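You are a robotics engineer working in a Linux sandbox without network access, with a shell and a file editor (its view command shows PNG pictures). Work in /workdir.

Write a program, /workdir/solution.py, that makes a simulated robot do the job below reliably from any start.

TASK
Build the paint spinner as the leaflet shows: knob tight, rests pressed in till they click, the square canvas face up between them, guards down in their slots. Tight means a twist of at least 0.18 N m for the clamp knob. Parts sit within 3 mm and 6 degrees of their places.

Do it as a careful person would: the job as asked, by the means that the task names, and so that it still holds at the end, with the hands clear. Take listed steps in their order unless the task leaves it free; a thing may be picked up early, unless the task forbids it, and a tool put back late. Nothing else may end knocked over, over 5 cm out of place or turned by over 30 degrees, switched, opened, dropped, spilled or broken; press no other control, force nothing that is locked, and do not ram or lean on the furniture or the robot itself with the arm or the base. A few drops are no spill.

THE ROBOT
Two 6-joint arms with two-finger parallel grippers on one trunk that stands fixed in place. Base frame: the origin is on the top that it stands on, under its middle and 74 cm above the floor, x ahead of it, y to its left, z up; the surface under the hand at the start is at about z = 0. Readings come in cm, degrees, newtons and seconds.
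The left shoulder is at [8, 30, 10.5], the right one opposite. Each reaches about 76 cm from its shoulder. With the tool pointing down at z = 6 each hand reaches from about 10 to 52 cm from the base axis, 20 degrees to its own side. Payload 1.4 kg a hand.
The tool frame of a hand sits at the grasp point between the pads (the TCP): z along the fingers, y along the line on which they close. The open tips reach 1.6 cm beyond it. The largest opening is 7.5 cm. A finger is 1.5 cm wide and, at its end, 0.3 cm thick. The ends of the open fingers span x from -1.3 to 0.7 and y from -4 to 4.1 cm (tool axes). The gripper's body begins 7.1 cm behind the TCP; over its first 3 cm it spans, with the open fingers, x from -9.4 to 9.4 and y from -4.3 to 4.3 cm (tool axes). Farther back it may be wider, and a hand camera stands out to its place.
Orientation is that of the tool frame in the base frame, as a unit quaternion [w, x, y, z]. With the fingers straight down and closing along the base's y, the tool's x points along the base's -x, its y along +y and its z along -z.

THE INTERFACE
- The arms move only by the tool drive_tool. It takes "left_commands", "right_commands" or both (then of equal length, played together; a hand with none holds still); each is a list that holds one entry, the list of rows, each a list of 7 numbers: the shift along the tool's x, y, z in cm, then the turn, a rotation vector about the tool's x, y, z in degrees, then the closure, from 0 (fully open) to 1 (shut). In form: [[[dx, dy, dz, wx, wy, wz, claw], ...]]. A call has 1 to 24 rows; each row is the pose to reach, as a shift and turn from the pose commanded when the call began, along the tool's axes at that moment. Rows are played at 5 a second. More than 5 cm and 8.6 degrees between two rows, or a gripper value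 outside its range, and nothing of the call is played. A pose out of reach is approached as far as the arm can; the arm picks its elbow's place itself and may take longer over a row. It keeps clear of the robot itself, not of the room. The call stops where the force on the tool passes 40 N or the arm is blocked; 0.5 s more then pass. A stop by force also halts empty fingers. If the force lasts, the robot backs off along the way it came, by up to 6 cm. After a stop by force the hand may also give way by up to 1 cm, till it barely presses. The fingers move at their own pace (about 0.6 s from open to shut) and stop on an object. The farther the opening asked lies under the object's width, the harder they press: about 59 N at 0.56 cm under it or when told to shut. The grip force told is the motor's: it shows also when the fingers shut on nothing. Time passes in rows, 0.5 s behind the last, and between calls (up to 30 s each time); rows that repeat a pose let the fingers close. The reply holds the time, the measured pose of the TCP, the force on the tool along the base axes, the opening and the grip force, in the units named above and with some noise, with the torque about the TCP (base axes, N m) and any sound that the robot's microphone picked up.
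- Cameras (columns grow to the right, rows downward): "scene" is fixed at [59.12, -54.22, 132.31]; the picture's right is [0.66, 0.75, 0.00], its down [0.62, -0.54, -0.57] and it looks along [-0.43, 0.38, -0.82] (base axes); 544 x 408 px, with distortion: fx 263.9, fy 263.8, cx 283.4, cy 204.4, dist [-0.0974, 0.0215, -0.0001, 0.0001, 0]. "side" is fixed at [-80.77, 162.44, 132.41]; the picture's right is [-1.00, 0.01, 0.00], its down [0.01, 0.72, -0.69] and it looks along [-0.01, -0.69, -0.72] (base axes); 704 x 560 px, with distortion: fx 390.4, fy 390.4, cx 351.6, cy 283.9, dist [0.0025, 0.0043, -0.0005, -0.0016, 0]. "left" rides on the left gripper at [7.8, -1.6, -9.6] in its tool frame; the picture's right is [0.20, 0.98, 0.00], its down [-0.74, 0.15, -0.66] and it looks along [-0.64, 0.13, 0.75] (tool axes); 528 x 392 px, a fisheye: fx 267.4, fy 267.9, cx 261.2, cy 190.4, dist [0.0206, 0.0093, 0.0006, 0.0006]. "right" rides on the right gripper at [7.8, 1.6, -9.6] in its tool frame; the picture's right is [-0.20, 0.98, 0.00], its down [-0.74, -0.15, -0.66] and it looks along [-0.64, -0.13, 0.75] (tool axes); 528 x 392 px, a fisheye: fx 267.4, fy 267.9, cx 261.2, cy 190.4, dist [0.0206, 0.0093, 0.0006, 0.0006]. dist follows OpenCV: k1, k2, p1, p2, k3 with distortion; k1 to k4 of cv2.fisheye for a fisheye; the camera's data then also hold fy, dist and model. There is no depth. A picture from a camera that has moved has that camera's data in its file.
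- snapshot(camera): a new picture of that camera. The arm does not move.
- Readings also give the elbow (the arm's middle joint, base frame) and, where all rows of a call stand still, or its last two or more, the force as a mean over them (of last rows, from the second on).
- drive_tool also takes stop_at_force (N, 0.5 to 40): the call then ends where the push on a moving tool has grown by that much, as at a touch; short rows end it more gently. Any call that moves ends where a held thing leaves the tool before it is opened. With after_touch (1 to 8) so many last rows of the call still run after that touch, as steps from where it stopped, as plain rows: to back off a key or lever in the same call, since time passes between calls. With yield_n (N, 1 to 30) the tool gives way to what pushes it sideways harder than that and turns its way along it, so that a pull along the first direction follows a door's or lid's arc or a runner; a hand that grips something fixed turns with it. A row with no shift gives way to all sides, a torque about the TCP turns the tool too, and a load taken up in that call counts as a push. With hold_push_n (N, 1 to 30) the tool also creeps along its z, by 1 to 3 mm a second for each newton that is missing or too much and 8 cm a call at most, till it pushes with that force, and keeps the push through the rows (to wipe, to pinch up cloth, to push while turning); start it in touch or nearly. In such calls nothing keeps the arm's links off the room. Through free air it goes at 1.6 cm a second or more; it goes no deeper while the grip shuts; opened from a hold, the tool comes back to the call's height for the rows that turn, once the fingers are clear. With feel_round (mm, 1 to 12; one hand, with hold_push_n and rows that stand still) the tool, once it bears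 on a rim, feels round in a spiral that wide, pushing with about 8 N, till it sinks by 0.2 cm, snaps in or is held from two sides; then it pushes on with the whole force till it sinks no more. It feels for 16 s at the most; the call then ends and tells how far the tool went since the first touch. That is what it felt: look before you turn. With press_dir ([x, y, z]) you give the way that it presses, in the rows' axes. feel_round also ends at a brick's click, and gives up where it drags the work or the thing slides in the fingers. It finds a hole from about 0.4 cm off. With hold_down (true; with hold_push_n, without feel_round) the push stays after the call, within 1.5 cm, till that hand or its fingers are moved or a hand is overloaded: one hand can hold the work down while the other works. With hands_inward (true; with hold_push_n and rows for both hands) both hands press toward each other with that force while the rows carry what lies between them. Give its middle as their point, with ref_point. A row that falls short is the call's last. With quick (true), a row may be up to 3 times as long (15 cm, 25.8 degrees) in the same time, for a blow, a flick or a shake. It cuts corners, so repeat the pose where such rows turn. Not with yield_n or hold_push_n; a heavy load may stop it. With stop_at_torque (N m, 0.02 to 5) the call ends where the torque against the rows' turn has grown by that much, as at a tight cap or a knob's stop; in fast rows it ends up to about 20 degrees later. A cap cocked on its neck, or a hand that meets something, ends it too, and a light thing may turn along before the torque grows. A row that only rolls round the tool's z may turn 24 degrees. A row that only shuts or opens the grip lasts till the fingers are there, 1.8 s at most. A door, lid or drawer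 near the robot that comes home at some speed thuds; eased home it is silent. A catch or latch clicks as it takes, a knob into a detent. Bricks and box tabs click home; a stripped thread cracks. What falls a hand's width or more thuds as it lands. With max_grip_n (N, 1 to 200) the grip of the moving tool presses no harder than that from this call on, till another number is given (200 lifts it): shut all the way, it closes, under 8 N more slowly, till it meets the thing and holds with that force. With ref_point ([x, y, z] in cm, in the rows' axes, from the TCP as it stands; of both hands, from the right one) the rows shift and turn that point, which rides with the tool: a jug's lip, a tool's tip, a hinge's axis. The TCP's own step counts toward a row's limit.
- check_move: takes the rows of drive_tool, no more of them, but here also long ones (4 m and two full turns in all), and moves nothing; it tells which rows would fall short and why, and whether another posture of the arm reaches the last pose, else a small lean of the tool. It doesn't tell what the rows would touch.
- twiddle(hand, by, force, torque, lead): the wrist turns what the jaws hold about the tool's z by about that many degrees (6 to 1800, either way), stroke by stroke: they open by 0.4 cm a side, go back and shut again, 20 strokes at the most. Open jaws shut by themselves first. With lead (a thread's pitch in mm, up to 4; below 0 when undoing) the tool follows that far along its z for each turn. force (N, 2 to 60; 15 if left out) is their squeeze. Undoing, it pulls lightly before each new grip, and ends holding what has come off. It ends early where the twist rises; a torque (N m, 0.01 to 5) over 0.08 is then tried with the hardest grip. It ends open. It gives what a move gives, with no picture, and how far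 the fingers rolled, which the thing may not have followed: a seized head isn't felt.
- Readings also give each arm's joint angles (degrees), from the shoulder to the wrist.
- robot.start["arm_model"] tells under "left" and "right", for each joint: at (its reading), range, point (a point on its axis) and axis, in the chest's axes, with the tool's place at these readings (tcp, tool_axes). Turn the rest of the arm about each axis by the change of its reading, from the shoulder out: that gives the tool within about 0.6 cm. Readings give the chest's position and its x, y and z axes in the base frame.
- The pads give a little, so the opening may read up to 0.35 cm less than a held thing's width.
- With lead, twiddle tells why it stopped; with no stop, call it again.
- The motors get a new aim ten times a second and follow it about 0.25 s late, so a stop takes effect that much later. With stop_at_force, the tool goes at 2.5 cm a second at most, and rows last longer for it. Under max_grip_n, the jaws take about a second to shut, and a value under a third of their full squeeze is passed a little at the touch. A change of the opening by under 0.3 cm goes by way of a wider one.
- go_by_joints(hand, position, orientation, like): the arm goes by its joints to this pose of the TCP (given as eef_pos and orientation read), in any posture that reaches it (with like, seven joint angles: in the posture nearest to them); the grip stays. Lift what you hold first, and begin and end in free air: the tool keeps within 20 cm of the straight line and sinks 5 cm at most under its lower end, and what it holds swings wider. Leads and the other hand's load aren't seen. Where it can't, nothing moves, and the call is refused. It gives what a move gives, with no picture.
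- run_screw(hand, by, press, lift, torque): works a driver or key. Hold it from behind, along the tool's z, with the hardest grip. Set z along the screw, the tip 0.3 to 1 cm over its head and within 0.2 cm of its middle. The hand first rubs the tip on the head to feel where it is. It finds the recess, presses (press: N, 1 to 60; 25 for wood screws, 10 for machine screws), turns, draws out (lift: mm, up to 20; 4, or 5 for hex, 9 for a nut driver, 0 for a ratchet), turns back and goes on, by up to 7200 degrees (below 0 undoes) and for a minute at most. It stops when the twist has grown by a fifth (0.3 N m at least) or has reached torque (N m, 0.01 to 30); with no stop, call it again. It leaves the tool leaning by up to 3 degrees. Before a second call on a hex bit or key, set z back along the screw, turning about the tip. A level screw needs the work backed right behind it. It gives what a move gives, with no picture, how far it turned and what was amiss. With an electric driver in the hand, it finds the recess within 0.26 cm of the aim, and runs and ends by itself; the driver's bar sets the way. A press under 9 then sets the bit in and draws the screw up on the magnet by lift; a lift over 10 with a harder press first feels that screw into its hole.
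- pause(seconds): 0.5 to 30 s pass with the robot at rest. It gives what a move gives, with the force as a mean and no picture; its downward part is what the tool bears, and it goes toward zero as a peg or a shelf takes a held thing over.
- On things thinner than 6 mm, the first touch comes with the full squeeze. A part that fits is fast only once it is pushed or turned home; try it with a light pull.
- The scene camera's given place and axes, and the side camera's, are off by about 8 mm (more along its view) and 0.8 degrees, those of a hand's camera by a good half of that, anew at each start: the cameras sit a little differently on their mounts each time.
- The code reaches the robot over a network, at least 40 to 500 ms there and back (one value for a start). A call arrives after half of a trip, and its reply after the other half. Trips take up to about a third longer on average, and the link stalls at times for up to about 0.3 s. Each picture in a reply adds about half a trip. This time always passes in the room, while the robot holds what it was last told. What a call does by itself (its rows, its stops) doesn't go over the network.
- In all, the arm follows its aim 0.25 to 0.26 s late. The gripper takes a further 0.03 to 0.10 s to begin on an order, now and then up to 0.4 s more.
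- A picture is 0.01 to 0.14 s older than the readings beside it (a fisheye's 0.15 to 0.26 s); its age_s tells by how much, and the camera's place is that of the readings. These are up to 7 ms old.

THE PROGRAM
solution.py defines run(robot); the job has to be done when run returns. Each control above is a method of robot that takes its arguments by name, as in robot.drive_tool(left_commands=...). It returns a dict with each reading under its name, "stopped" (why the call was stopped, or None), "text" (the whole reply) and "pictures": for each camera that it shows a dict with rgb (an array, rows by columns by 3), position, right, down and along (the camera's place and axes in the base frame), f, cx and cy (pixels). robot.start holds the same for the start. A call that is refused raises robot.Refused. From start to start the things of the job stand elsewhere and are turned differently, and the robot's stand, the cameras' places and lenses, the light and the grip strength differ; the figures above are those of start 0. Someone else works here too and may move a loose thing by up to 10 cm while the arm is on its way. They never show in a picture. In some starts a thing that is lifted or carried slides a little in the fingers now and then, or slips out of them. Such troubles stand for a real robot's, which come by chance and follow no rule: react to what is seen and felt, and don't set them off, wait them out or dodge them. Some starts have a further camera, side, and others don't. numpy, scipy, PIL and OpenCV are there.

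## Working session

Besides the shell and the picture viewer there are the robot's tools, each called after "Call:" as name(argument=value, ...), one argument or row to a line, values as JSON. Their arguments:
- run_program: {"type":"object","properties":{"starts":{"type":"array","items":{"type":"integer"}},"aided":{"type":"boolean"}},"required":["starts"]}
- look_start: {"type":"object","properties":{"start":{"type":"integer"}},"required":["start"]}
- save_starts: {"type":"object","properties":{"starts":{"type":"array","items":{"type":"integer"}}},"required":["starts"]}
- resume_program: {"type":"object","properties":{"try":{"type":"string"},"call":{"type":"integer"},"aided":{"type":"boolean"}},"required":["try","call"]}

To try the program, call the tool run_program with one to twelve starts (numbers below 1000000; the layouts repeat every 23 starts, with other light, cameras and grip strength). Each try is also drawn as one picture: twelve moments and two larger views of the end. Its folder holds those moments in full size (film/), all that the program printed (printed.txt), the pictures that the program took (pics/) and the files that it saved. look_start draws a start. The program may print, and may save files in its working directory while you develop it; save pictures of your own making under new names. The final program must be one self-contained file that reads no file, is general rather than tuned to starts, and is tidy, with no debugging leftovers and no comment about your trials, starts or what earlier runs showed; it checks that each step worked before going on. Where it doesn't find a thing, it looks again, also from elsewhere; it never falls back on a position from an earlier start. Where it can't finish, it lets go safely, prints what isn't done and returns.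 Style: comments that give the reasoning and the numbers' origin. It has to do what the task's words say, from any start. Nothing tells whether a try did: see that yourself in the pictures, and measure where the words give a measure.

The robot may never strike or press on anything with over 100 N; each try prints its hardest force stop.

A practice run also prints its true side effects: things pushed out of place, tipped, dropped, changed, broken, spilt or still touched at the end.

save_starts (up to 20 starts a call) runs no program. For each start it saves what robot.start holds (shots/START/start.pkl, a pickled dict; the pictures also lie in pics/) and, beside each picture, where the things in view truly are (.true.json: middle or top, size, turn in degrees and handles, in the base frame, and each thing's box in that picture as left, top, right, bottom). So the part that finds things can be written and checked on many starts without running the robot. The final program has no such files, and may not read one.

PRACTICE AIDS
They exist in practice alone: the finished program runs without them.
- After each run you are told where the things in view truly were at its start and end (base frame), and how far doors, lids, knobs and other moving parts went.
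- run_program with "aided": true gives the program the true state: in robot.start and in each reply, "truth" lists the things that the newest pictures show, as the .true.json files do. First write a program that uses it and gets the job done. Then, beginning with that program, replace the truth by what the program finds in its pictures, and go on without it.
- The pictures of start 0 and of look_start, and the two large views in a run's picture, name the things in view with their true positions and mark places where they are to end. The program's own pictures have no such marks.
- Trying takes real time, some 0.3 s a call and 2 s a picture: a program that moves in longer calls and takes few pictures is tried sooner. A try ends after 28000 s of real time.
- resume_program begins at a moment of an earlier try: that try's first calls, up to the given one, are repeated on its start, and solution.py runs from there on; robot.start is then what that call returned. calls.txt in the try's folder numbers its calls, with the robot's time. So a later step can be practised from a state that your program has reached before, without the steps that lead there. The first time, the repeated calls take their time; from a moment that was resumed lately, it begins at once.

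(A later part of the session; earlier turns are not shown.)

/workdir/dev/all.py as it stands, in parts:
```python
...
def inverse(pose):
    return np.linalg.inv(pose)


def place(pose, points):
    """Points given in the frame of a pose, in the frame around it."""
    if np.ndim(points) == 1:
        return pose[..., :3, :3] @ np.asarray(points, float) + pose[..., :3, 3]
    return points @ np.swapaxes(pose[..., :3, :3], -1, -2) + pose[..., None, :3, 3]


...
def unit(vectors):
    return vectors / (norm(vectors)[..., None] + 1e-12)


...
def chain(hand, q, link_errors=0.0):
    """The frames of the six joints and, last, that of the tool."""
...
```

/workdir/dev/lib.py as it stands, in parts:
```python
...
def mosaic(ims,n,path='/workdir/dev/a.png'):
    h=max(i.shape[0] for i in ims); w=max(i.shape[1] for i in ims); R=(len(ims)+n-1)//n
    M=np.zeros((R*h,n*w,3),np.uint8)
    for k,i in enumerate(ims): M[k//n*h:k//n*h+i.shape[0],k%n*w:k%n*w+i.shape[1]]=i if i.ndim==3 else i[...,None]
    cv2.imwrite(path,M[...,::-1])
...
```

```bash
cd /workdir && cat dev/src/40_parts.py; cat dev/harness.py dev/x/full.py dev/n.sh dev/rp.py dev/ed.py
```

```text
# --------------------------------------------------------------- the parts

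def ramp(value, low, high):
    return np.clip((value - low) / (high - low), 0, 1)


# How much a colour is like a part's, from r = ln(red / green), b = ln(blue / green) and the
# brightness. The limits lie between the part under glare and the wood of bench and board.
WOOD = np.array([0.14, -0.25])
TINTS = {
    "wood": lambda r, b, light: ramp(np.hypot(r - WOOD[0], 0.8 * (b - WOOD[1] + 0.03)), 0.14, 0.09),
    "red": lambda r, b, light: ramp(np.minimum(r + 2 * b, r - 2.5 * b), 0.02, 0.18),
    "orange": lambda r, b, light: ramp(np.minimum(r + 0.5 * b - 0.15, -b - 0.12), 0, 0.12),
    "yellow": lambda r, b, light: ramp(np.minimum(-b - r - 0.22, 4 * r), 0, 0.22),
    "blue": lambda r, b, light: ramp(np.minimum(b, 0.25 - r), 0.15, 0.28),
    "teal": lambda r, b, light: ramp(-r - 2 * np.abs(b + 0.05), 0.08, 0.25),
    "pale": lambda r, b, light: ramp(np.abs(b - r + 0.04), 0.22, 0.1) * ramp(light, 50, 90),
    "brown": lambda r, b, light: ramp(r, 0.19, 0.27) * ramp(np.abs(r + b + 0.1), 0.35, 0.25),
    "white": lambda r, b, light: ramp(b - r, -0.22, -0.08) * ramp(light, 110, 170),
    "black": lambda r, b, light: ramp(b - r, -0.28, -0.14) * ramp(b - r, 0.2, 0.08) * ramp(light, 160, 120),
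    "any": lambda r, b, light: np.ones_like(light)}


def ring(radius, z, x=0.0):
    angles = np.linspace(0, 2 * np.pi, 28, endpoint=False)
    return np.c_[np.cos(angles), np.sin(angles), 0 * angles] * radius / np.cos(np.pi / 28) + [x, 0, z]


def lathe(*profile):
    return np.vstack([ring(radius, z) for radius, z in profile])


class Kind:
    """A kind of part. Its origin is the middle of its body's underside; `size` is that body's and
    `pins` are (radius, from, to) of what stands out along z. It is recognised by the outline of
    convex `pieces` of one tint, with `holes` as (rim, the way that it faces in z). It stands at
    one of the `levels`: mostly on the bench, or 1.2 cm higher on the board or on one of the arms."""

    def __init__(self, name, count, size, tint, pieces, holes=(), pins=(), turns=None, reversible=False,
                 levels=(0, 1.2)):
        self.name, self.count, self.size, self.tint = name, count, np.array(size), tint
        self.pieces, self.holes, self.pins = pieces, holes, pins
        self.turns, self.reversible, self.levels = turns, reversible, levels
        self.is_round = turns is None
        self.middle = self.size[2] / 2 * UP

    def outline(self, eye):
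        """Points along the outline as seen from `eye` (all in the part's frame), the outline's
        direction there, with the part on its right, and whether it is that of a hole."""
        along = unit(self.middle - eye)
        right = unit(np.cross(along, [0.01, 0.02, 1]))
        axes = np.array([right, np.cross(along, right), along])

        def flat(points):
            p = (points - eye) @ axes.T
            return (p[:, :2] / np.maximum(p[:, 2:], 0.5)).astype(np.float32)

        shapes = self.pieces + [rim for rim, way in self.holes if way * unit(eye - rim[0])[2] > 0.3]
        hulls = [shape[cv2.convexHull(flat(shape), returnPoints=False)[:, 0]] for shape in shapes]
        found = []
        for number, hull in enumerate(hulls):
            is_hole = number >= len(self.pieces)
            sides = np.roll(hull, -1, 0) - hull
            counts = np.maximum(np.ceil(norm(sides) / 0.5), 3 if len(hull) < 9 else 1).astype(int)
            side = np.repeat(np.arange(len(hull)), counts)
            share = (np.arange(len(side)) - (np.cumsum(counts) - counts)[side] + 0.5) / counts[side]
            points = hull[side] + share[:, None] * sides[side]
            keep = np.ones(len(points), bool)
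            for other in [] if is_hole else hulls[:number] + hulls[number + 1:len(self.pieces)]:
                corners = flat(other)
                edges, offsets = unit(np.roll(corners, -1, 0) - corners), flat(points)[:, None] - corners
                keep &= (edges[:, 0] * offsets[..., 1] - edges[:, 1] * offsets[..., 0]).min(1) < -0.002
            found.append(np.c_[points, unit(sides[side]) * (-1 if is_hole else 1), np.full(len(side), is_hole)][keep])
        found = np.vstack(found)
        return found[:, :3], found[:, 3:6], found[:, 6] > 0

    def balls(self):
        """The part as balls (x, y, z, radius), for keeping it clear while it is carried."""
        radius = np.clip(self.size.min() / 2, 0.2, 0.8)
        reach = self.size / 2 - radius
        centres = grid(*[np.linspace(-r, r, int(np.ceil(r / 1.3)) + 1) for r in reach])
        if self.is_round:
            centres[:, :2] = unit(centres[:, :2]) * reach[0]
        pins = [(0, 0, z, r) for r, low, high in self.pins for z in (low + r, high - r)]
        return np.array([(*(centre + self.middle), radius) for centre in centres] + pins)

    def resting(self, point, axis, level):
        """The pose of a round part over `point` that touches the ground at `level`, its axis as given."""
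        slant = np.arccos(np.clip(axis[2], -1, 1))
        height = level + self.size[0] / 2 * np.sin(slant) + self.middle[2] * abs(axis[2])
        return upright([*point[:2], height], heading(axis)) @ turn(1, np.degrees(slant)) @ shift(-self.middle)

    def turned_over(self, pose):
        return pose @ shift(2 * self.middle) @ turn(0, 180)


class Sheet(Kind):
    """A thin plate: besides its outline, both borders of each narrow face that looks at the camera count."""

    def outline(self, eye):
        half, found = self.size / 2, []
        for axis, way, side in itertools.product((0, 2), (-1, 1), (-1, 1)):
            if way * (eye - self.middle)[axis] > half[axis] + 1 or side * eye[1] > 0:
                # The corners are rounded, so the last 1.2 cm of each edge are left out.
                along = np.eye(3)[2 - axis]
                steps = np.arange(1.2 - half @ along, half @ along - 1.2, 0.4)
                points = self.middle + half * (way * np.eye(3)[axis] + [0, side, 0]) + np.outer(steps, along)
                found.append(np.c_[points, np.outer(np.sign(np.cross(along, points - eye) @ [0, side, 0]), along)])
        found = np.vstack(found)
        return found[:, :3], found[:, 3:], np.zeros(len(found), bool)


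# Heights of the parts' undersides in the finished spinner, the stud's top and pitch, and the parts'
# sizes, all as measured in close pictures from the hands.
HUB_Z, ARM_Z, KNOB_Z, CANVAS_Z = 2.85, 6.45, 7.65, 9.25
STUD_TOP, PITCH = 9.05, 0.125
HOLE_AT = 7.08
END_HOLES = [(ring(0.32, 1.2, x), 1) for x in (-HOLE_AT, HOLE_AT)]
ARM_ENDS = [grid([1.35 * s, 8.4 * s], [-1.3, 1.3], [0, 1.2]) for s in (-1, 1)]
BEARING = Kind("bearing", 2, (2.6, 2.6, 0.8), "red", [ring(1.08, 0.8)], [(ring(0.762, 0.8), 1)], reversible=True)
SPACER = Kind("spacer", 1, (1.75, 1.75, 1.4), "yellow", [lathe((0.87, 0), (0.87, 1.4))],
              [(ring(0.545, 1.4), 1)], reversible=True)
HUB = Kind("hub", 1, (4, 4, 3.6), "pale", [ring(2, 3.6), lathe((0.4, 3.6), (0.4, 6.1))], pins=[(0.4, 3.6, 6.2)])
BLACK_ARM = Kind("black arm", 1, (16.8, 2.6, 1.2), "black", ARM_ENDS + [grid([-1.35, 1.35], [-1.3, 1.3], [0, 0.6])],
                 END_HOLES + [(ring(0.44, 0.6), 1)], turns=2)
ORANGE_ARM = Kind("orange arm", 1, (16.8, 2.6, 1.2), "orange",
                  ARM_ENDS + [grid([-1.35, 1.35], [-1.3, 1.3], [0.6, 1.2])], END_HOLES + [(ring(0.44, 1.2), 1)], turns=2)
KNOB = Kind("knob", 1, (3.15, 3.15, 1.9), "blue", [lathe((1.57, 0), (1.57, 1.68), (1.33, 1.9))], [(ring(0.45, 0), -1)])
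REST = Kind("rest", 4, (2.8, 2.8, 1.6), "yellow", [lathe((1.4, 0), (1.4, 1.6)), lathe((0.5, 1.6), (0.5, 2.1), (0.27, 2.8))],
            pins=[(0.3, -0.9, 0), (0.5, 1.6, 2.8)])
CANVAS = Kind("canvas", 1, (12.7, 12.7, 1.8), "teal", [grid([-6.35, 6.35], [-6.35, 6.35], [0, 1.8])], turns=4,
              levels=[3.3])
GUARD = Kind("guard", 4, (21.6, 0.4, 13), "white", [grid([-10.3, 10.3], [-0.2, 0.2], [13])], turns=2, levels=[1])
# In the stand a guard is told by its bright top edge. Once it is free, its whole outline counts.
GUARD_FACE = Sheet("guard", 4, GUARD.size, "any", [grid([-10.8, 10.8], [-0.2, 0.2], [0, 13])], turns=2)
BOARD = Kind("board", 1, (17.5, 17.5, 1.2), "brown", [grid([-8.73, 8.73], [-8.73, 8.73], [0, 1.2])], turns=4, levels=[0])
KINDS = [GUARD, CANVAS, BOARD, ORANGE_ARM, BLACK_ARM, HUB, REST, KNOB, BEARING, SPACER]


def trace(kind, pose, view, reach, screens=()):
    """Looks for the part's edges within `reach` pixels of where `pose` puts them. Returns the
    outline's points, their normals in the picture, how far out the edges lie, how well each one
    fits, and the share of the outline that shows."""
    eye = place(inverse(pose), view.eye)
    face = kind.turned_over(np.eye(4)) if kind.reversible and eye[2] < kind.middle[2] else np.eye(4)
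    points, directions, is_hole = kind.outline(place(face, eye))
    points, directions = place(face, points), directions @ face[:3, :3].T
    keep = view.shows(place(pose, points))
    for solid in screens:
        keep &= ~solid.hides(view.eye, place(pose, points))
    if keep.sum() < 8:
        return None
    points, directions, is_hole = points[keep], directions[keep], is_hole[keep, None]
    at = view.pixels(place(pose, points))
    tangents = unit(view.pixels(place(pose, points + 0.01 * directions)) - at)
    normals = np.c_[tangents[:, 1], -tangents[:, 0]]
    # Profiles across the outline in quarter pixels; a side's colour is taken 1.5 px off the edge.
    steps = np.arange(-int(4 * reach) - 6, int(4 * reach) + 7) / 4
    colours = sample(view.smooth, at[:, None] + steps[:, None] * normals[:, None]).astype(np.float32) / 64
    like, light = view.likeness(kind.tint, colours), colours.mean(2) + 20
    if kind is BEARING:
        # Its red seal lies between steel rings that may be dark or glaring, so only redness counts.
        colours = colours @ np.array([[1], [-1.7], [0.7]], np.float32) * 2
    slope = (4 * norm(ndimage.gaussian_filter1d(colours, 2.5, axis=1, order=1, mode="nearest"))
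             / light.mean(1, keepdims=True))[:, 6:-6]
    drop = np.clip(like[:, :-12] - like[:, 12:], 0, 1)
    darker = ramp(light[:, :-12] / light[:, 12:], 1.03, 1.3)
    expected = np.maximum(drop, np.where(is_hole, darker * (kind is not BEARING), 0.4 * like[:, :-12]))
    steps, rows = steps[6:-6], np.arange(len(points))
    best = (np.sqrt(slope) * (0.2 + expected) * (1 - 0.5 * (steps / reach) ** 2)).argmax(1)
    # The tint tells which edge it is, and the steepest slope nearby where exactly that lies.
    best = np.where(np.abs(steps - steps[best, None]) <= 1, slope, 0).argmax(1)
    merit = ramp(slope[rows, best], 0.01, 0.06) * (0.15 + 0.85 * ramp(expected[rows, best], 0, 0.6))
    return points, normals, steps[best], merit, keep.mean()


def fit_part(kind, pose, views, spread, reaches=(5, 3, 2), screens=()):
    """Moves a part's outline onto its edges in one or more pictures. `spread` says how far it may be
    from `pose`: cm along and degrees about its own axes. Returns the pose, and from 0 to 1 how well
    it fits. Of several cameras each may be off by its `doubt`, and blur may swell an outline."""
    start, slips = pose, np.zeros((len(views), 4))
    prior = np.r_[spread, np.ravel([[view.doubt if len(views) > 1 else 1e-3] * 3 + [0.3] for view in views])]
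    about = shift(kind.middle)
    for reach in (*reaches, 0):
        moved = np.r_[untwist(inverse(start @ about) @ pose @ about), slips.ravel()]
        information, gradient = np.diag(prior ** -2), moved / prior ** 2
        score, weight = 0.0, 1e-6
        for i, view in enumerate(views):
            seen = shift(slips[i, :3]) @ pose
            traced = trace(kind, seen, view, reach or 2.5, screens)
            if traced is None:
                continue
            points, normals, offsets, merit, shown = traced
            score += shown * np.mean(merit / (1 + (offsets / 1.2) ** 4))
            weight += shown
            moves = view.pixels(place(seen, points + 0.01 * np.eye(4, 3)[:, None]))
            pulls = ((moves[:3] - moves[3]) * normals).sum(2).T / 0.01
            jac = np.zeros((len(points), len(prior)))
            jac[:, :6] = np.c_[pulls, np.radians(np.cross(points - kind.middle, pulls))]
            jac[:, 6 + 4 * i:10 + 4 * i] = np.c_[pulls @ pose[:3, :3].T, np.ones(len(points))]
            misses, noise = offsets - slips[i, 3], 0.3 * max(reach, 1)
            trust = merit / (noise ** 2 + 0.36 * misses ** 2)
            information += jac.T @ (jac * trust[:, None])
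            gradient -= jac.T @ (misses * trust)
        if reach:
            step = -np.linalg.solve(information, gradient)
            pose = pose @ about @ twist(step[:6]) @ inverse(about)
            slips += step[6:].reshape(-1, 4)
    return pose, score / weight - 0.015 * np.sum((moved / prior)[6:] ** 2) / (4 * len(views) + 1)


def fit_near(kind, pose, views, spread, reach, screens, enough):
    """The best fit from `pose` and, unless that scores `enough`, from eight starts `reach` cm around it."""
    fits = []
    for start in shift(grid([0, -reach, reach], [0, -reach, reach], [0])) @ pose:
        fits.append(fit_part(kind, start, views, spread, (8, 5, 3, 2), screens))
        if fits[0][1] > enough:
            break
    return max(fits, key=lambda fit: fit[1] - 0.05 * norm((fit[0] - pose)[:3, 3]))


PLAN_SCALE = 3


def plan_of(views, tint, xs, ys, z, screens=()):
    """How much the ground at height z has a tint, as the mean of the pictures that show it."""
    points = grid(xs, ys, [z])
    total, weights = np.zeros(len(points)), np.full(len(points), 5.0)
    for view in views:
        near = np.flatnonzero(norm(points - view.eye) < min(60, 2.2 * (view.eye[2] - z)))
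        near = near[view.shows(points[near])]
        for solid in screens:
            near = near[~solid.hides(view.eye, points[near])]
        columns, rows = np.round(view.pixels(points[near])).astype(int).T
        weight = np.minimum(view.focal[0] / norm(points[near] - view.eye), 12) ** 2
        total[near] += weight * view.likeness(tint, view.smooth[rows, columns] / np.float32(64))
        weights[near] += weight
    return (total / weights).reshape(len(xs), -1).astype(np.float32), weights.reshape(len(xs), -1) > 6


def likely_places(kind, views, low, high, count, screens=(), taken=()):
    """Upright poses outside the solids `taken` at which the pictures show a patch of the part's tint
    and size, best first."""
    xs, ys = (np.arange(a, b, 1 / PLAN_SCALE) for a, b in zip(low, high))
    half = np.abs(kind.pieces[0][:, :2]).max(0)
    span = np.arange(-int((norm(half) + 1.3) * PLAN_SCALE), int((norm(half) + 1.3) * PLAN_SCALE) + 1) / PLAN_SCALE
    options, responses = [], []
    for level in kind.levels:
        plan = plan_of(views, kind.tint, xs, ys, level + kind.pieces[0][:, 2].mean(), screens)[0]
        for yaw in [0] if kind.is_round else np.arange(0, 360 / kind.turns, 2 if kind is GUARD else 4):
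            body = Solid(turn(2, yaw), [*half, 9], kind.is_round)
            gap = body.distance(grid(span, span, [0])).reshape(len(span), -1)
            inside, around = gap < 0.05, (gap > 0.5) & (gap < 1.3)
            stencil = inside / inside.sum() - around / around.sum()
            responses.append(cv2.filter2D(plan, -1, stencil, borderType=cv2.BORDER_REPLICATE))
            options.append((level, yaw))
    best, which = np.max(responses, 0), np.argmax(responses, 0)
    for solid in taken:
        best[solid.distance(grid(xs, ys, [solid.pose[2, 3]])).reshape(best.shape) < 0.4] = 0
    poses = []
    while len(poses) < count and best.max() > 0.03:
        i, j = np.unravel_index(best.argmax(), best.shape)
        level, yaw = options[which[i, j]]
        poses.append(upright([xs[i], ys[j], level], yaw))
        best[Solid(poses[-1], [*half, 9]).distance(grid(xs, ys, [0])).reshape(best.shape) < 1.2] = 0
    return poses


# ======================= development harness (not in the final program)
import pickle as _pk, time as _tm, traceback as _tb
np.set_printoptions(precision=2, suppress=True, linewidth=170)
class Rec:
    def __init__(s, robot):
        s._r = robot; s.start = robot.start; s.Refused = robot.Refused; s.log = []; s.truth = {}; s.time = 0; s.n = s.n0 = 0; s.last_truth = []; s.real = {}; s.limit = 1e9
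        s._note('start', {}, robot.start)
    def _note(s, n, k, r):
        s.time = r.get('time', s.time)
        if r.get('truth'):
            s.last_truth = r['truth']
            for t in r['truth']:
                L = s.truth.setdefault(t['name'], [])
                L[:] = [u for u in L if norm(np.subtract(u['centre'], t['centre'])) > 1.5] + [t]
        c = dict(r); c['pictures'] = {h: dict(p, rgb=cv2.imencode('.png', p['rgb'])[1]) for h, p in r.get('pictures', {}).items()}
        s.log.append((n, k, c))
    def __getattr__(s, n):
        def f(**k):
            t = _tm.time(); s.n += 1
            if s.time > s.limit: s.n -= 1; raise TimeoutError('dev time limit')
            try: r = getattr(s._r, n)(**k)
            except s._r.Refused as e:
                s.log.append((n, k, {'refused': str(e)})); raise
            s.real[n] = s.real.get(n, 0) + _tm.time() - t
            s._note(n, k, r)
            if r.get('stopped'): note('stopped:', r['stopped'][:150])
            for l in r.get('text', '').split('\n'):
                if n != 'snapshot' and not l.startswith(('time', 'left_', 'right_', 'chest', 'head', 'stopped', 'left joints', 'right joints', 'hardest', 'stops so')): note('text:', l[:300])
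            return r
        return f
REC = None
def note(*a): print('[%d %.0fs]' % (REC.n, REC.time) if REC else '', *[round(float(x), 2) if isinstance(x, (float, np.floating)) else x for x in a], file=_NOTES, flush=True)
import sys as _sys
_NOTES = _sys.stdout
class _P(_pk.Pickler):
    def persistent_id(s, o):
        if isinstance(o, Rec): return 'REC'
        if isinstance(o, Kind): return [k for k, v in globals().items() if v is o][0]
        if isinstance(o, type) and globals().get(o.__name__) is o: return o.__name__
class _U(_pk.Unpickler):
    def persistent_load(s, n): return globals()[n]
def checkpoint(label, b, *more):
    note('CHECKPOINT', label)
    if hasattr(type(REC._r), 'is_replay'): return
    keep = b.views, b.sightings; b.views, b.sightings = [], {a: [] for a in b.arms}
    _P(open('state%d.pkl' % REC.n, 'wb')).dump((REC.n, REC.truth, b, more)); b.views, b.sightings = keep
def restore(path):
    REC.n, REC.truth, b, more = _U(open('/workdir/runs/%s/state%d.pkl' % path, 'rb')).load(); REC.n0 = REC.n
    return (b, *more)
TN={'bearing':'ball bearing','spacer':'brass spacer','hub':'spinner hub','black arm':'black spinner arm','orange arm':'orange spinner arm','knob':'clamp knob','rest':'canvas rest','canvas':'square canvas','guard':'splash guard'}
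def tell(*kinds):
    if 'spinner base' not in REC.truth: return ''
    tb=REC.truth['spinner base'][-1]; B=inverse(upright([*tb['centre'][:2],0],tb['yaw']+90)); out=''
    for kind in kinds:
      for t in REC.last_truth:
        p=place(B,np.array(t['centre']))
        if t['name']==TN[kind.name] and norm(p[:2])<15: out+=' | %s %.1f,%.1f z%s y%d t%d'%(kind.name[:3],*p[:2],t['foot_top_z'][0],wrap(t['yaw']-tb['yaw']-90),t['tilt'])
    return out
def rel(b,P): return '(%.2f %.2f %.2f t%.1f y%.1f)'%(*untwist(inverse(b.base)@P)[:3],tilt(P),heading((inverse(b.base)@P)[:3,0]))
def sense(arm): return 'F%d,%d,%d M%.2f w%.2f'%(*arm.force.round(0),arm.reply[arm.hand+'_wrist_torque'][2],arm.width)
_run = run
def run(robot):
    global REC, _NOTES
    live = not hasattr(type(robot), 'is_replay')
    if live: _NOTES = open('notes.txt', 'w')
    REC = Rec(robot); t = _tm.time(); c = _tm.process_time()
    try: _run(REC)
    except Exception:
        if not live: raise
        print(_tb.format_exc().splitlines()[-1][-100:]); note(_tb.format_exc())
    note('real', round(_tm.time() - t), 'cpu', round(_tm.process_time() - c), {k: round(v) for k, v in REC.real.items()})
    if live: _pk.dump(REC.log, open('log.pkl', 'wb'))
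def run(robot):
    b = Builder(robot); b.survey(); checkpoint('survey', b)
    for name, plan, fin in b.steps():
        REC.limit = min(REC.time + (420 if name == 'knob' else 260), 1900)
        b.install(plan, fin); checkpoint('done ' + name, b)
    for arm in sorted(b.arms, key=lambda arm: -arm.tool()[2, 3]): b.park(arm)
# n.sh run            -> overview ; n.sh run from to [grep -v pattern] -> details
f=/workdir/runs/$1/notes.txt
if [ -z "$2" ]; then grep -E "TROUBLE|CHECKPOINT|BASE MOVED|real " $f | sed -E 's/CHECKPOINT (done )?//; s/TROUBLE //; s/[A-Za-z]*\(.(.*).\)/!\1/; s/^\[([0-9]+) [0-9]+s\]/\1/; s/ \{.*//' | cut -c1-60 | tr '\n' ';'; echo
else awk -v a=$2 -v b=$3 '{n=substr($1,2)+0; if (n>=a && n<=b) print}' $f | grep -vE "${4:-anchor}" | sed -E 's/ +/ /g; s/^\[([0-9]+) [0-9]+s\]/\1/; s/stopped in row [0-9]+ //; s/; the commanded.*//' | cut -c1-190; fi
# replay with hooks: FITS = every fit_part call (call no, kind, start, views, result), VIEWS by call no
import sys; sys.path.insert(0,'/workdir/dev')
exec(open('/workdir/dev/lib.py').read())
from replay import replay,End
import io
def rp(run,upto=None,quiet=True):
    path='/workdir/runs/'+run; FITS=[]; VIEWS={}
    upto=upto or len(pickle.load(open(path+'/log.pkl','rb')))-2
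    def patch(G):
        if quiet: G['_NOTES']=io.StringIO()
        fp=G['fit_part']; lk=G['Arm'].look
        def f(kind,pose,views,*a):
            r=fp(kind,pose,views,*a); FITS.append((G['REC'].n,kind,pose,views,a,r)); return r
        def l(s):
            v=lk(s); VIEWS[G['REC'].n]=v; v.truth=G['REC'].last_truth; v.n=G['REC'].n; return v
        G['fit_part']=f; G['Arm'].look=l
    G,b=replay(path,patch=patch,upto=upto)
    return G,b,FITS,VIEWS
import glob
def edit(n,*pairs):
    p=glob.glob('/workdir/dev/src/%s*.py'%n)[0] if isinstance(n,int) else n; s=open(p).read()
    for a,b in zip(pairs[::2],pairs[1::2]):
        if isinstance(a,tuple):
            assert s.count(a[0])==1,(s.count(a[0]),a[0]); i=s.index(a[0]); j=s.index(a[1],i+1) if a[1] else len(s); s=s[:i]+b+s[j:]
        else:
            assert s.count(a)==1,(s.count(a),a); s=s.replace(a,b)
    open(p,'w').write(s)
```

```bash
cd /workdir && for s in 25 30 29; do sh dev/n.sh 022_start$s; done; grep -n "does not stand" runs/022_start25/notes.txt runs/022_start30/notes.txt | cut -c1-80
```

```text
85 survey;113 lower bearing;165 spacer;202 upper bearing;266 hub;321 black arm;351 orange arm;456 knob;494 rest 1;510 !the cross does not stand as it did;513 !the cross does not stand as it did;550 rest 2;596 rest 3;612 !the cross does not stand as it did;615 !the cross does not stand as it did;618 !the cross does not stand as it did;618 real 1896 cpu 140;
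96 survey;104 !stopped in row 12 (right hand): the held thing left the;152 lower bearing;185 spacer;217 upper bearing;249 hub;282 black arm;319 orange arm;405 knob;461 rest 1;506 rest 2;522 !the cross does not stand as it did;525 !the cross does not stand as it did;528 !the cross does not stand as it did;528 real 1683 cpu 125;
85 survey;120 lower bearing;121 !the left arm falls short of a pose;166 spacer;195 upper bearing;224 hub;229 !the right arm falls short of a pose;232 !the right arm falls short of a pose;326 black arm;361 orange arm;476 knob;520 rest 1;560 rest 2;587 !stopped in row 5 (right hand): the force on the tool pa;603 !stopped in row 5 (right hand): the force on the tool pa;658 rest 3;687 !no hand can take the rest;695 !no hand can take the rest;784 real 2253 cpu 172;
runs/022_start25/notes.txt:243:[510 1067s] TROUBLE Trouble('the cross does not s
runs/022_start25/notes.txt:248:[513 1071s] TROUBLE Trouble('the cross does not s
runs/022_start25/notes.txt:317:[612 1270s] TROUBLE Trouble('the cross does not s
runs/022_start25/notes.txt:322:[615 1274s] TROUBLE Trouble('the cross does not s
runs/022_start25/notes.txt:327:[618 1277s] TROUBLE Trouble('the cross does not s
runs/022_start25/notes.txt:341:    raise Trouble("the cross does not stand as it
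runs/022_start25/notes.txt:342:<run_path>.Trouble: the cross does not stand as i
runs/022_start30/notes.txt:263:[522 1151s] TROUBLE Trouble('the cross does not s
runs/022_start30/notes.txt:268:[525 1155s] TROUBLE Trouble('the cross does not s
runs/022_start30/notes.txt:273:[528 1158s] TROUBLE Trouble('the cross does not s
runs/022_start30/notes.txt:287:    raise Trouble("the cross does not stand as it
runs/022_start30/notes.txt:288:<run_path>.Trouble: the cross does not stand as i
```

```bash
cd /workdir && sh dev/n.sh 022_start25 490 530 zzz; echo; sh dev/n.sh 022_start30 500 528 zzz
```

```text
493 anchor right 9 [ 0.05 -0.06 0.07]
494 anchor left 8 [-0.06 -0.06 0.09]
494 refit black arm 0.63 (-0.15 -0.04 6.46 t0.2 y30.9) | bla -0.1,0.0 z6.5 y31 t0
494 refit orange arm 0.8 (-0.11 -0.04 6.47 t0.2 y-57.9) | ora -0.2,0.0 z6.5 y-58 t0
494 refit rest 0.89 (3.51 -5.86 7.77 t0.5 y-57.9) | res 3.6,-5.9 z6.8 y134 t1
494 CHECKPOINT done rest 1
494 steady -2.95 -90 2 27
498 anchor right 5 [-0.03 0.01 0.01]
499 refit black arm 0.68 (-0.04 0.03 6.47 t0.3 y30.8) | bla -0.1,0.0 z6.5 y31 t0
499 refit orange arm 0.84 (-0.08 -0.04 6.47 t0.4 y-57.9) | ora -0.2,0.0 z6.5 y-58 t0
501 cross gripped right F0,0,1 M0.04 w3.15 | ora -0.1,0.0 z6.5 y-58 t0
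509 anchor left 9 [-0.21 -0.12 -0.09]
510 refit black arm 0.21 (0.15 -0.53 6.49 t0.1 y-43.0) | bla -0.1,0.1 z6.5 y-58 t0
510 refit orange arm 0.67 (-0.04 0.07 6.46 t0.1 y-147.9) | ora -0.1,0.1 z6.5 y-147 t0
510 TROUBLE Trouble('the cross does not stand as it did')
510 steady -4.27 0 2 27
512 anchor left 9 [-0.06 -0. -0.06]
513 refit black arm 0.5 (-0.56 -0.26 6.48 t0.1 y-63.4) | bla -0.1,0.1 z6.5 y-58 t0
513 refit orange arm 0.63 (0.54 0.13 6.42 t0.5 y-150.6) | ora -0.1,0.1 z6.5 y-147 t0
513 TROUBLE Trouble('the cross does not stand as it did')
513 steady -4.41 0 2 27
515 anchor left 7 [ 0.15 -0. 0.08]
516 refit black arm 0.64 (-0.17 -0.05 6.47 t0.0 y-59.8) | bla -0.1,0.1 z6.5 y-58 t0
516 refit orange arm 0.67 (-0.04 0.19 6.49 t0.2 y-148.5) | ora -0.1,0.1 z6.5 y-147 t0
520 cross gripped left F-1,2,1 M-0.03 w2.51 | ora -0.2,0.1 z6.5 y-148 t0
520 == rest 123 right 0.0 [ 0.1 0. -0.99] [-0.33 0. 2. ] 5.0 (3.40 -6.17 7.65 t0.0 y-14.8)
522 sight rest 0.85 [ 0.04 -0.27 0.11]
524 sight rest 0.8 [-0.01 0.06 0.07]
525 gripped 2.66 [-0.05 -0. -0.1 -0. -0.05 0. ]
528 held rest 0.9 [-0.03 0.04 0.1 -0.59 -0.32 -0. ] (3.60 -6.08 11.16 t0.5 y-15.0) | res 3.5,-6.1 z10.2 y118 t1 | res -6.0,-3.6 z6.8 y44 t1
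528 refit black arm 0.67 (0.01 0.36 6.42 t0.1 y-60.4) | bla -0.2,0.1 z6.5 y-59 t0
528 refit orange arm 0.91 (-0.13 0.20 6.48 t0.3 y-148.0) | ora -0.2,0.1 z6.4 y-148 t0

506 anchor left 10 [-0.19 0.08 -0.11]
506 refit black arm 0.78 (-0.06 0.04 6.45 t0.1 y-135.9) | bla -0.1,0.1 z6.5 y-136 t0
506 refit orange arm 0.84 (-0.08 0.08 6.48 t0.4 y-47.3) | ora -0.1,0.1 z6.5 y132 t0
506 refit rest 0.83 (4.70 -5.05 7.68 t0.8 y-47.3) | res 4.6,-5.0 z6.8 y137 t1 | res -5.0,-4.6 z6.9 y35 t1
506 CHECKPOINT done rest 2
506 steady -3.23 -90 3 25
510 refit black arm 0.69 (-0.07 0.14 6.45 t0.0 y-135.6) | bla -0.1,0.1 z6.5 y-136 t0
510 refit orange arm 0.83 (-0.02 0.14 6.45 t0.3 y-47.2) | ora -0.1,0.1 z6.5 y132 t0
513 cross gripped right F-2,0,0 M0.00 w3.13 | ora -0.1,0.2 z6.4 y132 t1
521 anchor left 5 [-0.28 -0.04 -0.25]
522 refit black arm 0.29 (0.16 0.77 6.41 t0.2 y122.4) | bla 0.0,0.2 z6.5 y133 t0
522 refit orange arm 0.83 (0.11 0.12 6.45 t0.1 y-137.7) | ora 0.0,0.2 z6.5 y42 t0
522 TROUBLE Trouble('the cross does not stand as it did')
522 steady -4.73 0 3 25
524 anchor left 10 [ 0.03 0.11 -0.08]
525 refit black arm 0.27 (-0.00 1.31 6.47 t0.0 y106.5) | bla 0.0,0.2 z6.5 y133 t0
525 refit orange arm 0.27 (-0.10 0.42 6.44 t0.1 y-148.9) | ora 0.0,0.2 z6.5 y42 t0
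525 TROUBLE Trouble('the cross does not stand as it did')
525 steady -4.65 0 3 25
527 anchor left 8 [-0.04 0.17 -0.23]
528 refit black arm 0.46 (-0.18 1.27 6.52 t1.5 y129.4) | bla 0.0,0.2 z6.5 y133 t0
528 refit orange arm 0.72 (0.04 0.10 6.45 t0.1 y-138.1) | ora 0.0,0.2 z6.5 y42 t0
528 TROUBLE Trouble('the cross does not stand as it did')
528 Traceback (most recent call last):
528 real 1683 cpu 125 {'drive_tool': 1201, 'snapshot': 155}
```

```bash
cd /workdir && sh dev/n.sh 022_start29 560 606; echo ...; sh dev/n.sh 022_start29 658 790 'anchor|refit (bl|or)|bear'
```

```text
560 refit black arm 0.64 (0.15 0.17 6.46 t0.3 y-2.0) | bla 0.1,0.1 z6.5 y179 t0
560 refit orange arm 0.87 (0.11 0.08 6.46 t0.2 y-93.2) | ora 0.1,0.1 z6.5 y87 t0
560 refit rest 0.87 (-0.29 -6.79 7.86 t1.2 y-93.2) | res -0.3,-6.8 z6.9 y101 t1 | res 7.1,-0.1 z6.8 y26 t2
560 CHECKPOINT done rest 2
560 steady -3.32 -120 1 22
566 refit black arm 0.82 (0.19 0.19 6.44 t0.3 y-1.3) | bla 0.1,0.1 z6.5 y179 t0
566 refit orange arm 0.93 (0.11 0.03 6.45 t0.1 y-93.1) | ora 0.1,0.1 z6.5 y87 t0
570 cross gripped right F2,2,1 M-0.08 w3.15 | ora 0.1,0.1 z6.5 y87 t0
580 refit black arm 0.66 (0.06 -0.16 6.45 t0.1 y-121.1) | bla 0.1,-0.2 z6.5 y59 t0
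580 refit orange arm 0.87 (0.02 -0.12 6.43 t0.6 y146.8) | ora 0.1,-0.2 z6.5 y-33 t0
582 cross gripped left F1,-1,1 M0.02 w2.67 | ora 0.2,-0.3 z6.3 y-33 t2
582 == rest 154 right 6.62 [-0.67 0. -0.74] [0.62 0. 1.72] 5.0 (5.94 -4.00 7.65 t0.0 y-78.2)
585 sight rest 0.81 [0.39 0.05 0.11]
587 stopped: (right hand): the force on the tool passed its limit at 41 N (the readings are from after the stop)
587 TROUBLE Trouble('(right hand): the force on the tool passed its limit at 41 N (the readings are from after the stop)
592 steady -4.92 0 1 22
595 refit black arm 0.61 (0.04 -0.23 6.46 t0.2 y-121.3) | bla 0.1,-0.2 z6.5 y59 t0
595 refit orange arm 0.91 (0.05 -0.15 6.45 t0.2 y146.7) | ora 0.1,-0.2 z6.5 y-33 t0
599 cross gripped left F-1,1,0 M0.04 w2.67 | ora 0.1,-0.2 z6.5 y-34 t0
599 == rest 155 right 7.4 [-0.67 0. -0.74] [0.62 0. 1.72] 5.0 (5.96 -4.04 7.65 t0.0 y-78.3)
601 sight rest 0.84 [0.38 0.49 0.12]
603 stopped: (right hand): the force on the tool passed its limit at 42 N (the readings are from after the stop)
603 TROUBLE Trouble('(right hand): the force on the tool passed its limit at 42 N (the readings are from after the stop)
...
658 refit rest 0.79 (5.49 -4.00 7.73 t0.6 y-35.2) | res 5.5,-4.1 z6.9 y-95 t2 | res -5.7,4.0 z6.8 y-21 t3 | res -3.9,-5.8 z6.8 y-96 t1
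658 CHECKPOINT done rest 3
667 inspect rest 155 0.92 [ 26. -28.77 2.01] 0.03
667 steady -3.47 -90 3 22
676 cross gripped right F0,0,0 M0.05 w3.12 | ora 0.1,-0.1 z6.4 y-35 t0
687 cross gripped left F-1,0,1 M0.04 w2.67 | ora 0.1,0.0 z6.5 y-130 t0
687 TROUBLE Trouble('no hand can take the rest')
690 steady -4.94 0 3 22
695 cross gripped left F1,-1,0 M0.01 w2.67 | ora -0.0,0.0 z6.5 y-136 t1
695 TROUBLE Trouble('no hand can take the rest')
698 steady -4.96 0 3 22
703 cross gripped left F0,0,0 M0.05 w2.67 | ora -0.0,0.0 z6.5 y-145 t0
703 == rest 155 right 5.07 [ 0.74 0. -0.67] [-0.68 0. 1.83] 5.0 (4.84 -4.83 7.65 t0.0 y100.6)
705 sight rest 0.89 [ 0.49 -0.07 0.22]
708 sight rest 0.73 [-0.37 0.3 0.12]
711 sight rest 0.7 [-0.04 -0. -0. ]
712 gripped 2.64 [-0.11 0. -0.05 0. -0.3 0. ]
716 held rest 0.61 [ 0.09 -0.01 -0.14 -0.95 -0.49 0. ] (4.84 -4.93 11.19 t1.1 y100.6) | res -5.7,-3.9 z6.9 y154 t1 | res 5.0,-5.4 z10.1 y-138 t1 | res 5.9,4.0 z6.8 y-131 t2 | res -4.1,5.6 z6
721 held rest 0.75 [-0.11 0.01 0. -0.1 0.83 0. ] (4.01 -5.25 9.17 t1.0 y99.0) | res -5.7,-3.9 z6.9 y154 t1 | res 4.2,-5.6 z8.1 y-140 t1 | res 5.9,3.9 z6.8 y-131 t2 | res -4.0,5.6 z6.8 y155 t
727 slide 0.8 (4.04 -4.91 8.67 t0.6 y100.5) F3,-1,5 M0.02 w2.64 | res -5.6,-4.0 z6.9 y154 t1 | res 4.3,-5.3 z7.6 y-138 t1 | res 5.9,3.9 z6.7 y-131 t2 | res -4.0,5.6 z6.9 y155 t1
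729 text: the right tool went since the first touch: [0.06, 0.0, 0.0]
729 felt -0.0 F0,-1,8 M0.00 w2.64 | res -5.6,-4.0 z7.0 y154 t1 | res 4.3,-5.2 z7.5 y-139 t3 | res 5.9,3.9 z6.7 y-131 t3 | res -4.0,5.6 z6.9 y155 t1
731 slide 3.4 (3.75 -5.78 9.95 t1.7 y100.4) F-2,0,-2 M-0.02 w2.64 | res -6.0,-3.9 z6.8 y153 t1 | res 3.9,-6.1 z8.8 y-138 t1 | res 5.8,3.6 z6.9 y-133 t2 | res -4.0,5.6 z7.0 y155 t1
732 held rest 0.85 [-0.01 0.01 0.01 0.29 -0.07 -0. ] (3.74 -5.77 9.96 t1.8 y100.4) | res -6.0,-3.9 z6.8 y153 t1 | res 3.9,-6.1 z8.8 y-138 t1 | res 5.8,3.6 z6.9 y-133 t2 | res -4.0,5.6 z7.0 y
738 held rest 0.75 [ 0. 0. -0. 0. -0.09 0. ] (3.64 -5.66 8.92 t0.6 y97.2) | res -6.0,-3.9 z6.8 y153 t0 | res 3.8,-5.9 z7.8 y-141 t1 | res 5.8,3.7 z6.9 y-133 t2 | res -4.0,5.7 z7.0 y155 t1
744 slide 0.8 (3.94 -5.64 8.70 t1.0 y95.0) F1,0,1 M-0.03 w2.64 | res -5.8,-3.9 z6.9 y154 t0 | res 4.0,-5.8 z7.6 y-143 t1 | res 5.8,3.8 z6.8 y-132 t2 | res -4.1,5.7 z6.9 y155 t1
746 text: the right tool went since the first touch: [-0.1, 0.02, -0.59]
746 text: heard: snap
746 felt -0.5 F1,-1,8 M0.01 w2.64 | res -5.9,-3.8 z6.9 y153 t1 | res 3.9,-5.7 z6.7 y-143 t1 | res 5.8,3.8 z6.8 y-132 t2 | res -4.1,5.7 z6.9 y155 t0
755 refit rest 0.25 (5.46 -3.69 7.43 t0.9 y-32.8) | res -5.9,-3.8 z6.9 y153 t1 | res 3.9,-5.7 z6.8 y-143 t2 | res 5.8,3.8 z6.8 y-132 t1 | res -4.1,5.8 z6.8 y155 t2
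760 refit rest 0.11 (5.13 -3.86 7.79 t0.4 y-32.8) | res -5.9,-3.8 z6.9 y153 t1 | res 3.9,-5.7 z6.8 y-143 t2 | res 5.8,3.8 z6.8 y-132 t1 | res -4.1,5.8 z6.8 y155 t2
764 refit rest 0.1 (5.77 -3.80 7.59 t0.7 y-32.8) | res -5.9,-3.8 z6.9 y153 t1 | res 3.9,-5.7 z6.8 y-143 t2 | res 5.8,3.8 z6.8 y-132 t1 | res -4.1,5.8 z6.8 y155 t2
780 board 0.78* 0.31 0.20 0.29
780 rest 0.55 0.32 0.79* 0.22
784 Traceback (most recent call last):
784 real 2253 cpu 172 {'drive_tool': 1696, 'snapshot': 199}
```

```bash
cd /workdir && sh dev/n.sh 022_start29 746 765 'anchor|bear' | cut -c1-120; cat dev/lib.py | head -70; python3 - <<'E'
import pickle,numpy as np
L=pickle.load(open('runs/022_start29/log.pkl','rb'))
for i in (585,586,587,588,603):
    n,k,r=L[i]; print(i,n,r.get('right_eef_pos'),r.get('right_wrist_force'),r.get('right_wrist_torque'),r.get('left_wrist_force'),r.get('right_joint angles'))
for t in L[587][2]['truth']: print(t['name'],t['centre'],t['yaw'],t['tilt'])
E
```

```text
746 text: the right tool went since the first touch: [-0.1, 0.02, -0.59]
746 text: heard: snap
746 felt -0.5 F1,-1,8 M0.01 w2.64 | res -5.9,-3.8 z6.9 y153 t1 | res 3.9,-5.7 z6.7 y-143 t1 | res 5.8,3.8 z6.8 y-132 t2 
755 refit black arm 0.17 (-0.41 0.43 6.44 t0.1 y145.3) | bla -0.1,-0.0 z6.5 y-55 t0
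755 refit orange arm 0.32 (0.18 -0.13 6.53 t0.4 y40.2) | ora -0.1,-0.0 z6.5 y-147 t0
755 refit rest 0.25 (5.46 -3.69 7.43 t0.9 y-32.8) | res -5.9,-3.8 z6.9 y153 t1 | res 3.9,-5.7 z6.8 y-143 t2 | res 5.8,3.
760 refit black arm 0.22 (0.37 -0.10 6.46 t0.0 y147.1) | bla -0.1,-0.0 z6.5 y-55 t0
760 refit orange arm 0.71 (-0.07 0.19 6.46 t0.7 y34.0) | ora -0.1,-0.0 z6.5 y-147 t0
760 refit rest 0.11 (5.13 -3.86 7.79 t0.4 y-32.8) | res -5.9,-3.8 z6.9 y153 t1 | res 3.9,-5.7 z6.8 y-143 t2 | res 5.8,3.
764 refit black arm 0.23 (0.38 -0.12 6.45 t0.1 y147.0) | bla -0.1,-0.0 z6.5 y-55 t0
764 refit orange arm 0.77 (-0.11 0.04 6.46 t0.0 y33.2) | ora -0.1,-0.0 z6.5 y-147 t0
764 refit rest 0.1 (5.77 -3.80 7.59 t0.7 y-32.8) | res -5.9,-3.8 z6.9 y153 t1 | res 3.9,-5.7 z6.8 y-143 t2 | res 5.8,3.8
import glob,pickle,sys,time
exec(compile(''.join(open(f).read() for f in sorted(glob.glob('/workdir/dev/src/*.py'))),'/workdir/dev/all.py','exec'))
open('/workdir/dev/all.py','w').write(''.join(open(f).read() for f in sorted(glob.glob('/workdir/dev/src/*.py'))))
np.set_printoptions(precision=2,suppress=True,linewidth=170)
def note(*a): print(*a)
class _R: pass
def load_views(path):
    D=pickle.load(open(path+'/views.pkl','rb')); st=pickle.load(open('/workdir/shots/3/start.pkl','rb')); r=_R(); r.start=st
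    arms={h:Arm(r,h,{}) for h in SIDE}; V=[]
    for d in D['views']:
        a=arms[d['hand']]; a.errors=d['errors']; a.width=d['width']
        v=View(dict(st['pictures'][d['hand']],rgb=cv2.imdecode(d['rgb'],1)),a,d['q']); v.tag=d['tag']; V.append(v)
    for a in arms.values(): a.colour_cast=measure_colour_cast([v for v in V if v.arm is a][:8],D['base'])
    D['V']=V; del D['views']; return D
def mosaic(ims,n,path='/workdir/dev/a.png'):
    h=max(i.shape[0] for i in ims); w=max(i.shape[1] for i in ims); R=(len(ims)+n-1)//n
    M=np.zeros((R*h,n*w,3),np.uint8)
    for k,i in enumerate(ims): M[k//n*h:k//n*h+i.shape[0],k%n*w:k%n*w+i.shape[1]]=i if i.ndim==3 else i[...,None]
    cv2.imwrite(path,M[...,::-1])
def crop(v,p,half,size,img=None):
    c=v.pixels(np.array(p,float)) if len(p)==3 else np.array(p,float); s=size/(2*half)
    M=np.array([[s,0,size/2-s*c[0]],[0,s,size/2-s*c[1]]]); return cv2.warpAffine(v.rgb if img is None else img,M,(size,size),flags=cv2.INTER_CUBIC),M
def rect(v,p,half,size):
    "upright perspective crop centred on p; half in cm"
    d=unit(p-v.eye); r=unit(np.cross(d,UP)); dn=np.cross(d,r); a=np.linspace(-half,half,size)
    P=p+a[None,:,None]*r+a[:,None,None]*dn; px=v.pixels(P).astype(np.float32)
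    def to(X):
        X=np.asarray(X,float)-v.eye; X=X*(norm(p-v.eye)/(X@d))[...,None]; return np.stack([X@r,X@dn],-1)/half*(size-1)/2+(size-1)/2
    return cv2.remap(v.rgb,px[...,0],px[...,1],cv2.INTER_CUBIC),to
SURVEYS=['runs/007_start0','runs/007_start3']+sorted(glob.glob('runs/008_*'))
TN={'bearing':'ball bearing','spacer':'brass spacer','hub':'spinner hub','black arm':'black spinner arm','orange arm':'orange spinner arm','knob':'clamp knob','rest':'canvas rest','canvas':'square canvas','guard':'splash guard'}
def true_pose(D,k,t): return D['W']@upright(t['centre'],t['yaw'])@shift(-k.middle-UP*{'hub':1.3,'rest':.15}.get(k.name,0))
def draw(k,P,v,half=None,size=200,reach=2.5):
    im,to=rect(v,place(P,k.pieces[0].mean(0)*[0,0,1]),half or k.size.max()*.55+1.2,size); tr=trace(k,P,v,reach)
    if tr:
        for p,m in zip(to(place(P,tr[0])),tr[3]): cv2.circle(im,tuple((p*8).round().astype(int)),5,(int(255*(1-m)),int(255*m),255*int(m<.5)),-1,cv2.LINE_AA,3)
    return im
def wire(im,to,S,col=(0,255,0)):
    if S.is_round: E=[(a,b) for z in (-1,1) for R in [ring(S.half[0],z*S.half[2])] for a,b in zip(R,np.roll(R,1,0))]
    else:
        C=grid([-1,1],[-1,1],[-1,1]); E=[(a*S.half,b*S.half) for a in C for b in C if (b-a).sum()==2 and np.abs(b-a).sum()==2]
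    for a,b in E:
        p=to(place(S.pose,np.linspace(a,b,8))); cv2.polylines(im,[np.clip(p*8,-1e5,1e5).round().astype(np.int32)],False,col,1,cv2.LINE_AA,3)
def bench_of(D):
    r=_R(); r.start=pickle.load(open('/workdir/shots/3/start.pkl','rb')); b=Bench(r); b.base=D['base']
    for a in b.arms:
        o=[v.arm for v in D['V'] if v.arm.hand==a.hand][0]; a.errors=o.errors; a.colour_cast=o.colour_cast
    b.add_base(); return b
def against_truth(b,W,truth):
    out=[]
    for t in b.things:
        k=t.kind; d=[(place(t.pose,k.middle+UP*{'hub':1.3,'rest':.15}.get(k.name,0))-place(W,np.array(u['centre'])),u['tilt']) for u in truth.get(TN.get(k.name,'spinner parts board'),[])]
        d=min(d,key=lambda x:norm(x[0])) if d else (np.ones(3)*9,0)
        if k is not BOARD and (5>norm(d[0])>.65 or norm(d[0])>7 or abs(d[0][2])>.3 or abs(d[1]-tilt(t.pose))>4 or not t.is_sure): out.append('%s %.2f %s tilt %d/%d'%(k.name,t.score,d[0].round(1),tilt(t.pose),d[1]))
    return '; '.join(out+['NO '+k.name for k in KINDS if sum(t.kind is k for t in b.things)<k.count])
def why(b,arm,tools,opening,ignore=()):
    import collections
    q=arm.joints_for(tools.reshape(-1,4,4)); ok=room_in_joints(q)>2; C=collections.Counter(joints=int((~ok).sum())); best=(-99,)
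    for i in np.flatnonzero(ok):
        c,r=arm.balls(q[i],opening,NO_LOAD); tot=float(arm.clearance(q[i],opening,NO_LOAD,('clutter','other arm',*ignore)))
        g={n:(s.distance(c)-r) for n,s in b.solids.items() if not n.startswith(('clutter',*ignore))}; n=min(g,key=lambda n:g[n].min())
        key='ok' if tot>.05 else 'wrist' if tot==-99 else 'own' if tot<g[n].min()-1e-6 else n[:8]+':%.1f'%r[g[n].argmin()]
        C[key]+=1
        if tot>best[0]: best=(round(tot,2),key,n,int(i),q[i].round())
    return C.most_common(7),best
def closeups(kinds=None,pat='*'):
    r=_R(); r.start=pickle.load(open('/workdir/shots/3/start.pkl','rb'))
    for f in sorted(glob.glob('/workdir/dev/data/%s.pkl'%pat)):
        for c in pickle.load(open(f,'rb')):
            if kinds and c['kind'] not in kinds: continue
585 snapshot None None None None None
586 drive_tool [21.49, -30.11, 2.52] [-6.8, -12.9, 20.5] [-1.89, -1.38, -1.25] [0.5, -0.1, -0.2] [-36.0, 15.0, 0.0, 131.9, 65.1, 65.0, 29.8]
587 drive_tool [21.64, -30.23, 3.2] [-1.8, -8.7, 16.1] [-1.5, -1.03, -0.87] [0.0, 0.1, -0.3] [-36.2, 17.7, 0.0, 129.1, 69.0, 64.9, 29.8]
588 drive_tool [21.71, -30.12, 3.24] [-3.1, -8.9, 13.0] [-1.24, -0.88, -0.71] [-0.3, 0.4, -0.2] [-36.1, 17.8, 0.0, 129.2, 69.0, 64.4, 29.6]
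603 drive_tool [27.93, -30.22, 3.01] [-1.6, -8.0, 16.7] [-1.44, -1.36, -0.76] [-1.2, 1.7, 0.0] [-23.8, 28.8, 0.0, 110.2, 74.4, 66.5, 30.2]
spinner base [39.5, -3.9, 3.8] -92.0 0
ball bearing [39.6, -4.0, 5.1] 96.0 1
ball bearing [39.6, -4.0, 2.9] -71.0 0
brass spacer [39.5, -4.0, 4.0] 24.0 0
spinner hub [39.6, -4.1, 6.0] 112.0 2
black spinner arm [39.6, -4.2, 7.1] 57.0 2
orange spinner arm [39.6, -4.2, 7.1] -35.0 2
square canvas [46.8, -28.5, 4.2] -90.0 0
splash guard [35.8, 26.8, 7.5] 0.0 0
splash guard [35.8, 22.9, 7.5] 0.0 0
splash guard [35.8, 18.8, 7.5] 0.0 0
splash guard [35.8, 14.8, 7.5] 0.0 0
clamp knob [39.7, -4.1, 8.7] -156.0 2
canvas rest [22.6, -28.4, 2.2] 87.0 0
canvas rest [28.4, -28.7, 2.2] 87.0 0
canvas rest [34.0, -0.2, 9.0] -21.0 1
```

```bash
cd /workdir && cat > /tmp/a.py <<'E'
exec(open('/workdir/dev/lib.py').read())
L=pickle.load(open('runs/022_start29/log.pkl','rb'))
for i in (586,603):
    r=L[i][2]; a=r['right_joint angles']; q=np.array([a[0],a[1],a[3],a[4],a[5]-90,a[6]])
    f=chain('right',q); T=f[-1]; print(T)
    F=np.array(r['right_wrist_force']); M=np.array(r['right_wrist_torque'])*100
    p=np.cross(F,M)/(F@F)
    for t in (-4,0,4,8,12,16): w=T[:3,3]+p+t*unit(F); print(t,w,place(inverse(T),w))
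names=set()
for n,k,r in L:
    for t in r.get('truth',[]) or []:
        if t['centre'][1]<-30 and (t['name'],round(t['centre'][0]),round(t['centre'][1])) not in names: names.add((t['name'],round(t['centre'][0]),round(t['centre'][1]))); print(t['name'],t['centre'],t.get('size'),t['foot_top_z'])
im=[cv2.imdecode(L[i][2]['pictures']['right']['rgb'],1) for i in (585,601)]
mosaic(im,2)
E
python3 /tmp/a.py | head -60
```

```text
[[ -0.24   0.96  -0.14  21.48]
 [  0.73   0.27   0.62 -30.11]
 [  0.64   0.05  -0.77   2.51]
 [  0.     0.     0.     1.  ]]
-4 [ 29.57 -35.52  -3.12] [-9.5   6.03 -0.19]
0 [ 28.49 -37.57   0.14] [-8.66  4.58 -3.82]
4 [ 27.41 -39.62   3.4 ] [-7.82  3.13 -7.46]
8 [ 26.33 -41.67   6.66] [ -6.98   1.69 -11.09]
12 [ 25.25 -43.73   9.92] [ -6.14   0.24 -14.72]
16 [ 24.17 -45.78  13.17] [ -5.3   -1.2  -18.36]
[[ -0.37   0.88  -0.3   27.94]
 [  0.67   0.48   0.57 -30.21]
 [  0.64   0.01  -0.77   3.  ]
 [  0.     0.     0.     1.  ]]
-4 [ 36.62 -35.8   -3.29] [-11.03   4.87  -0.97]
0 [ 36.28 -37.53   0.3 ] [-9.74  3.78 -4.6 ]
4 [ 35.93 -39.25   3.89] [-8.45  2.69 -8.22]
8 [ 35.59 -40.97   7.49] [ -7.16   1.6  -11.85]
12 [ 35.25 -42.69  11.08] [ -5.87   0.52 -15.48]
16 [ 34.9  -44.41  14.68] [ -4.58  -0.57 -19.1 ]
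ball bearing [33.3, -44.9, 0.4] [2.6, 2.6, 0.8] [0.0, 0.8]
clamp knob [35.8, -35.6, 2.2] [3.2, 3.2, 1.9] [1.2, 3.1]
canvas rest [22.1, -34.2, 2.2] [2.8, 2.8, 3.7] [0.3, 4.0]
canvas rest [27.9, -34.6, 2.2] [2.8, 2.8, 3.7] [0.3, 4.0]
ball bearing [33.5, -45.5, 0.4] [2.6, 2.6, 0.8] [0.0, 0.8]
ball bearing [33.8, -45.1, 3.1] [2.6, 2.6, 0.8] [2.6, 3.5]
canvas rest [28.0, -34.5, 2.2] [2.8, 2.8, 3.7] [0.3, 4.1]
```

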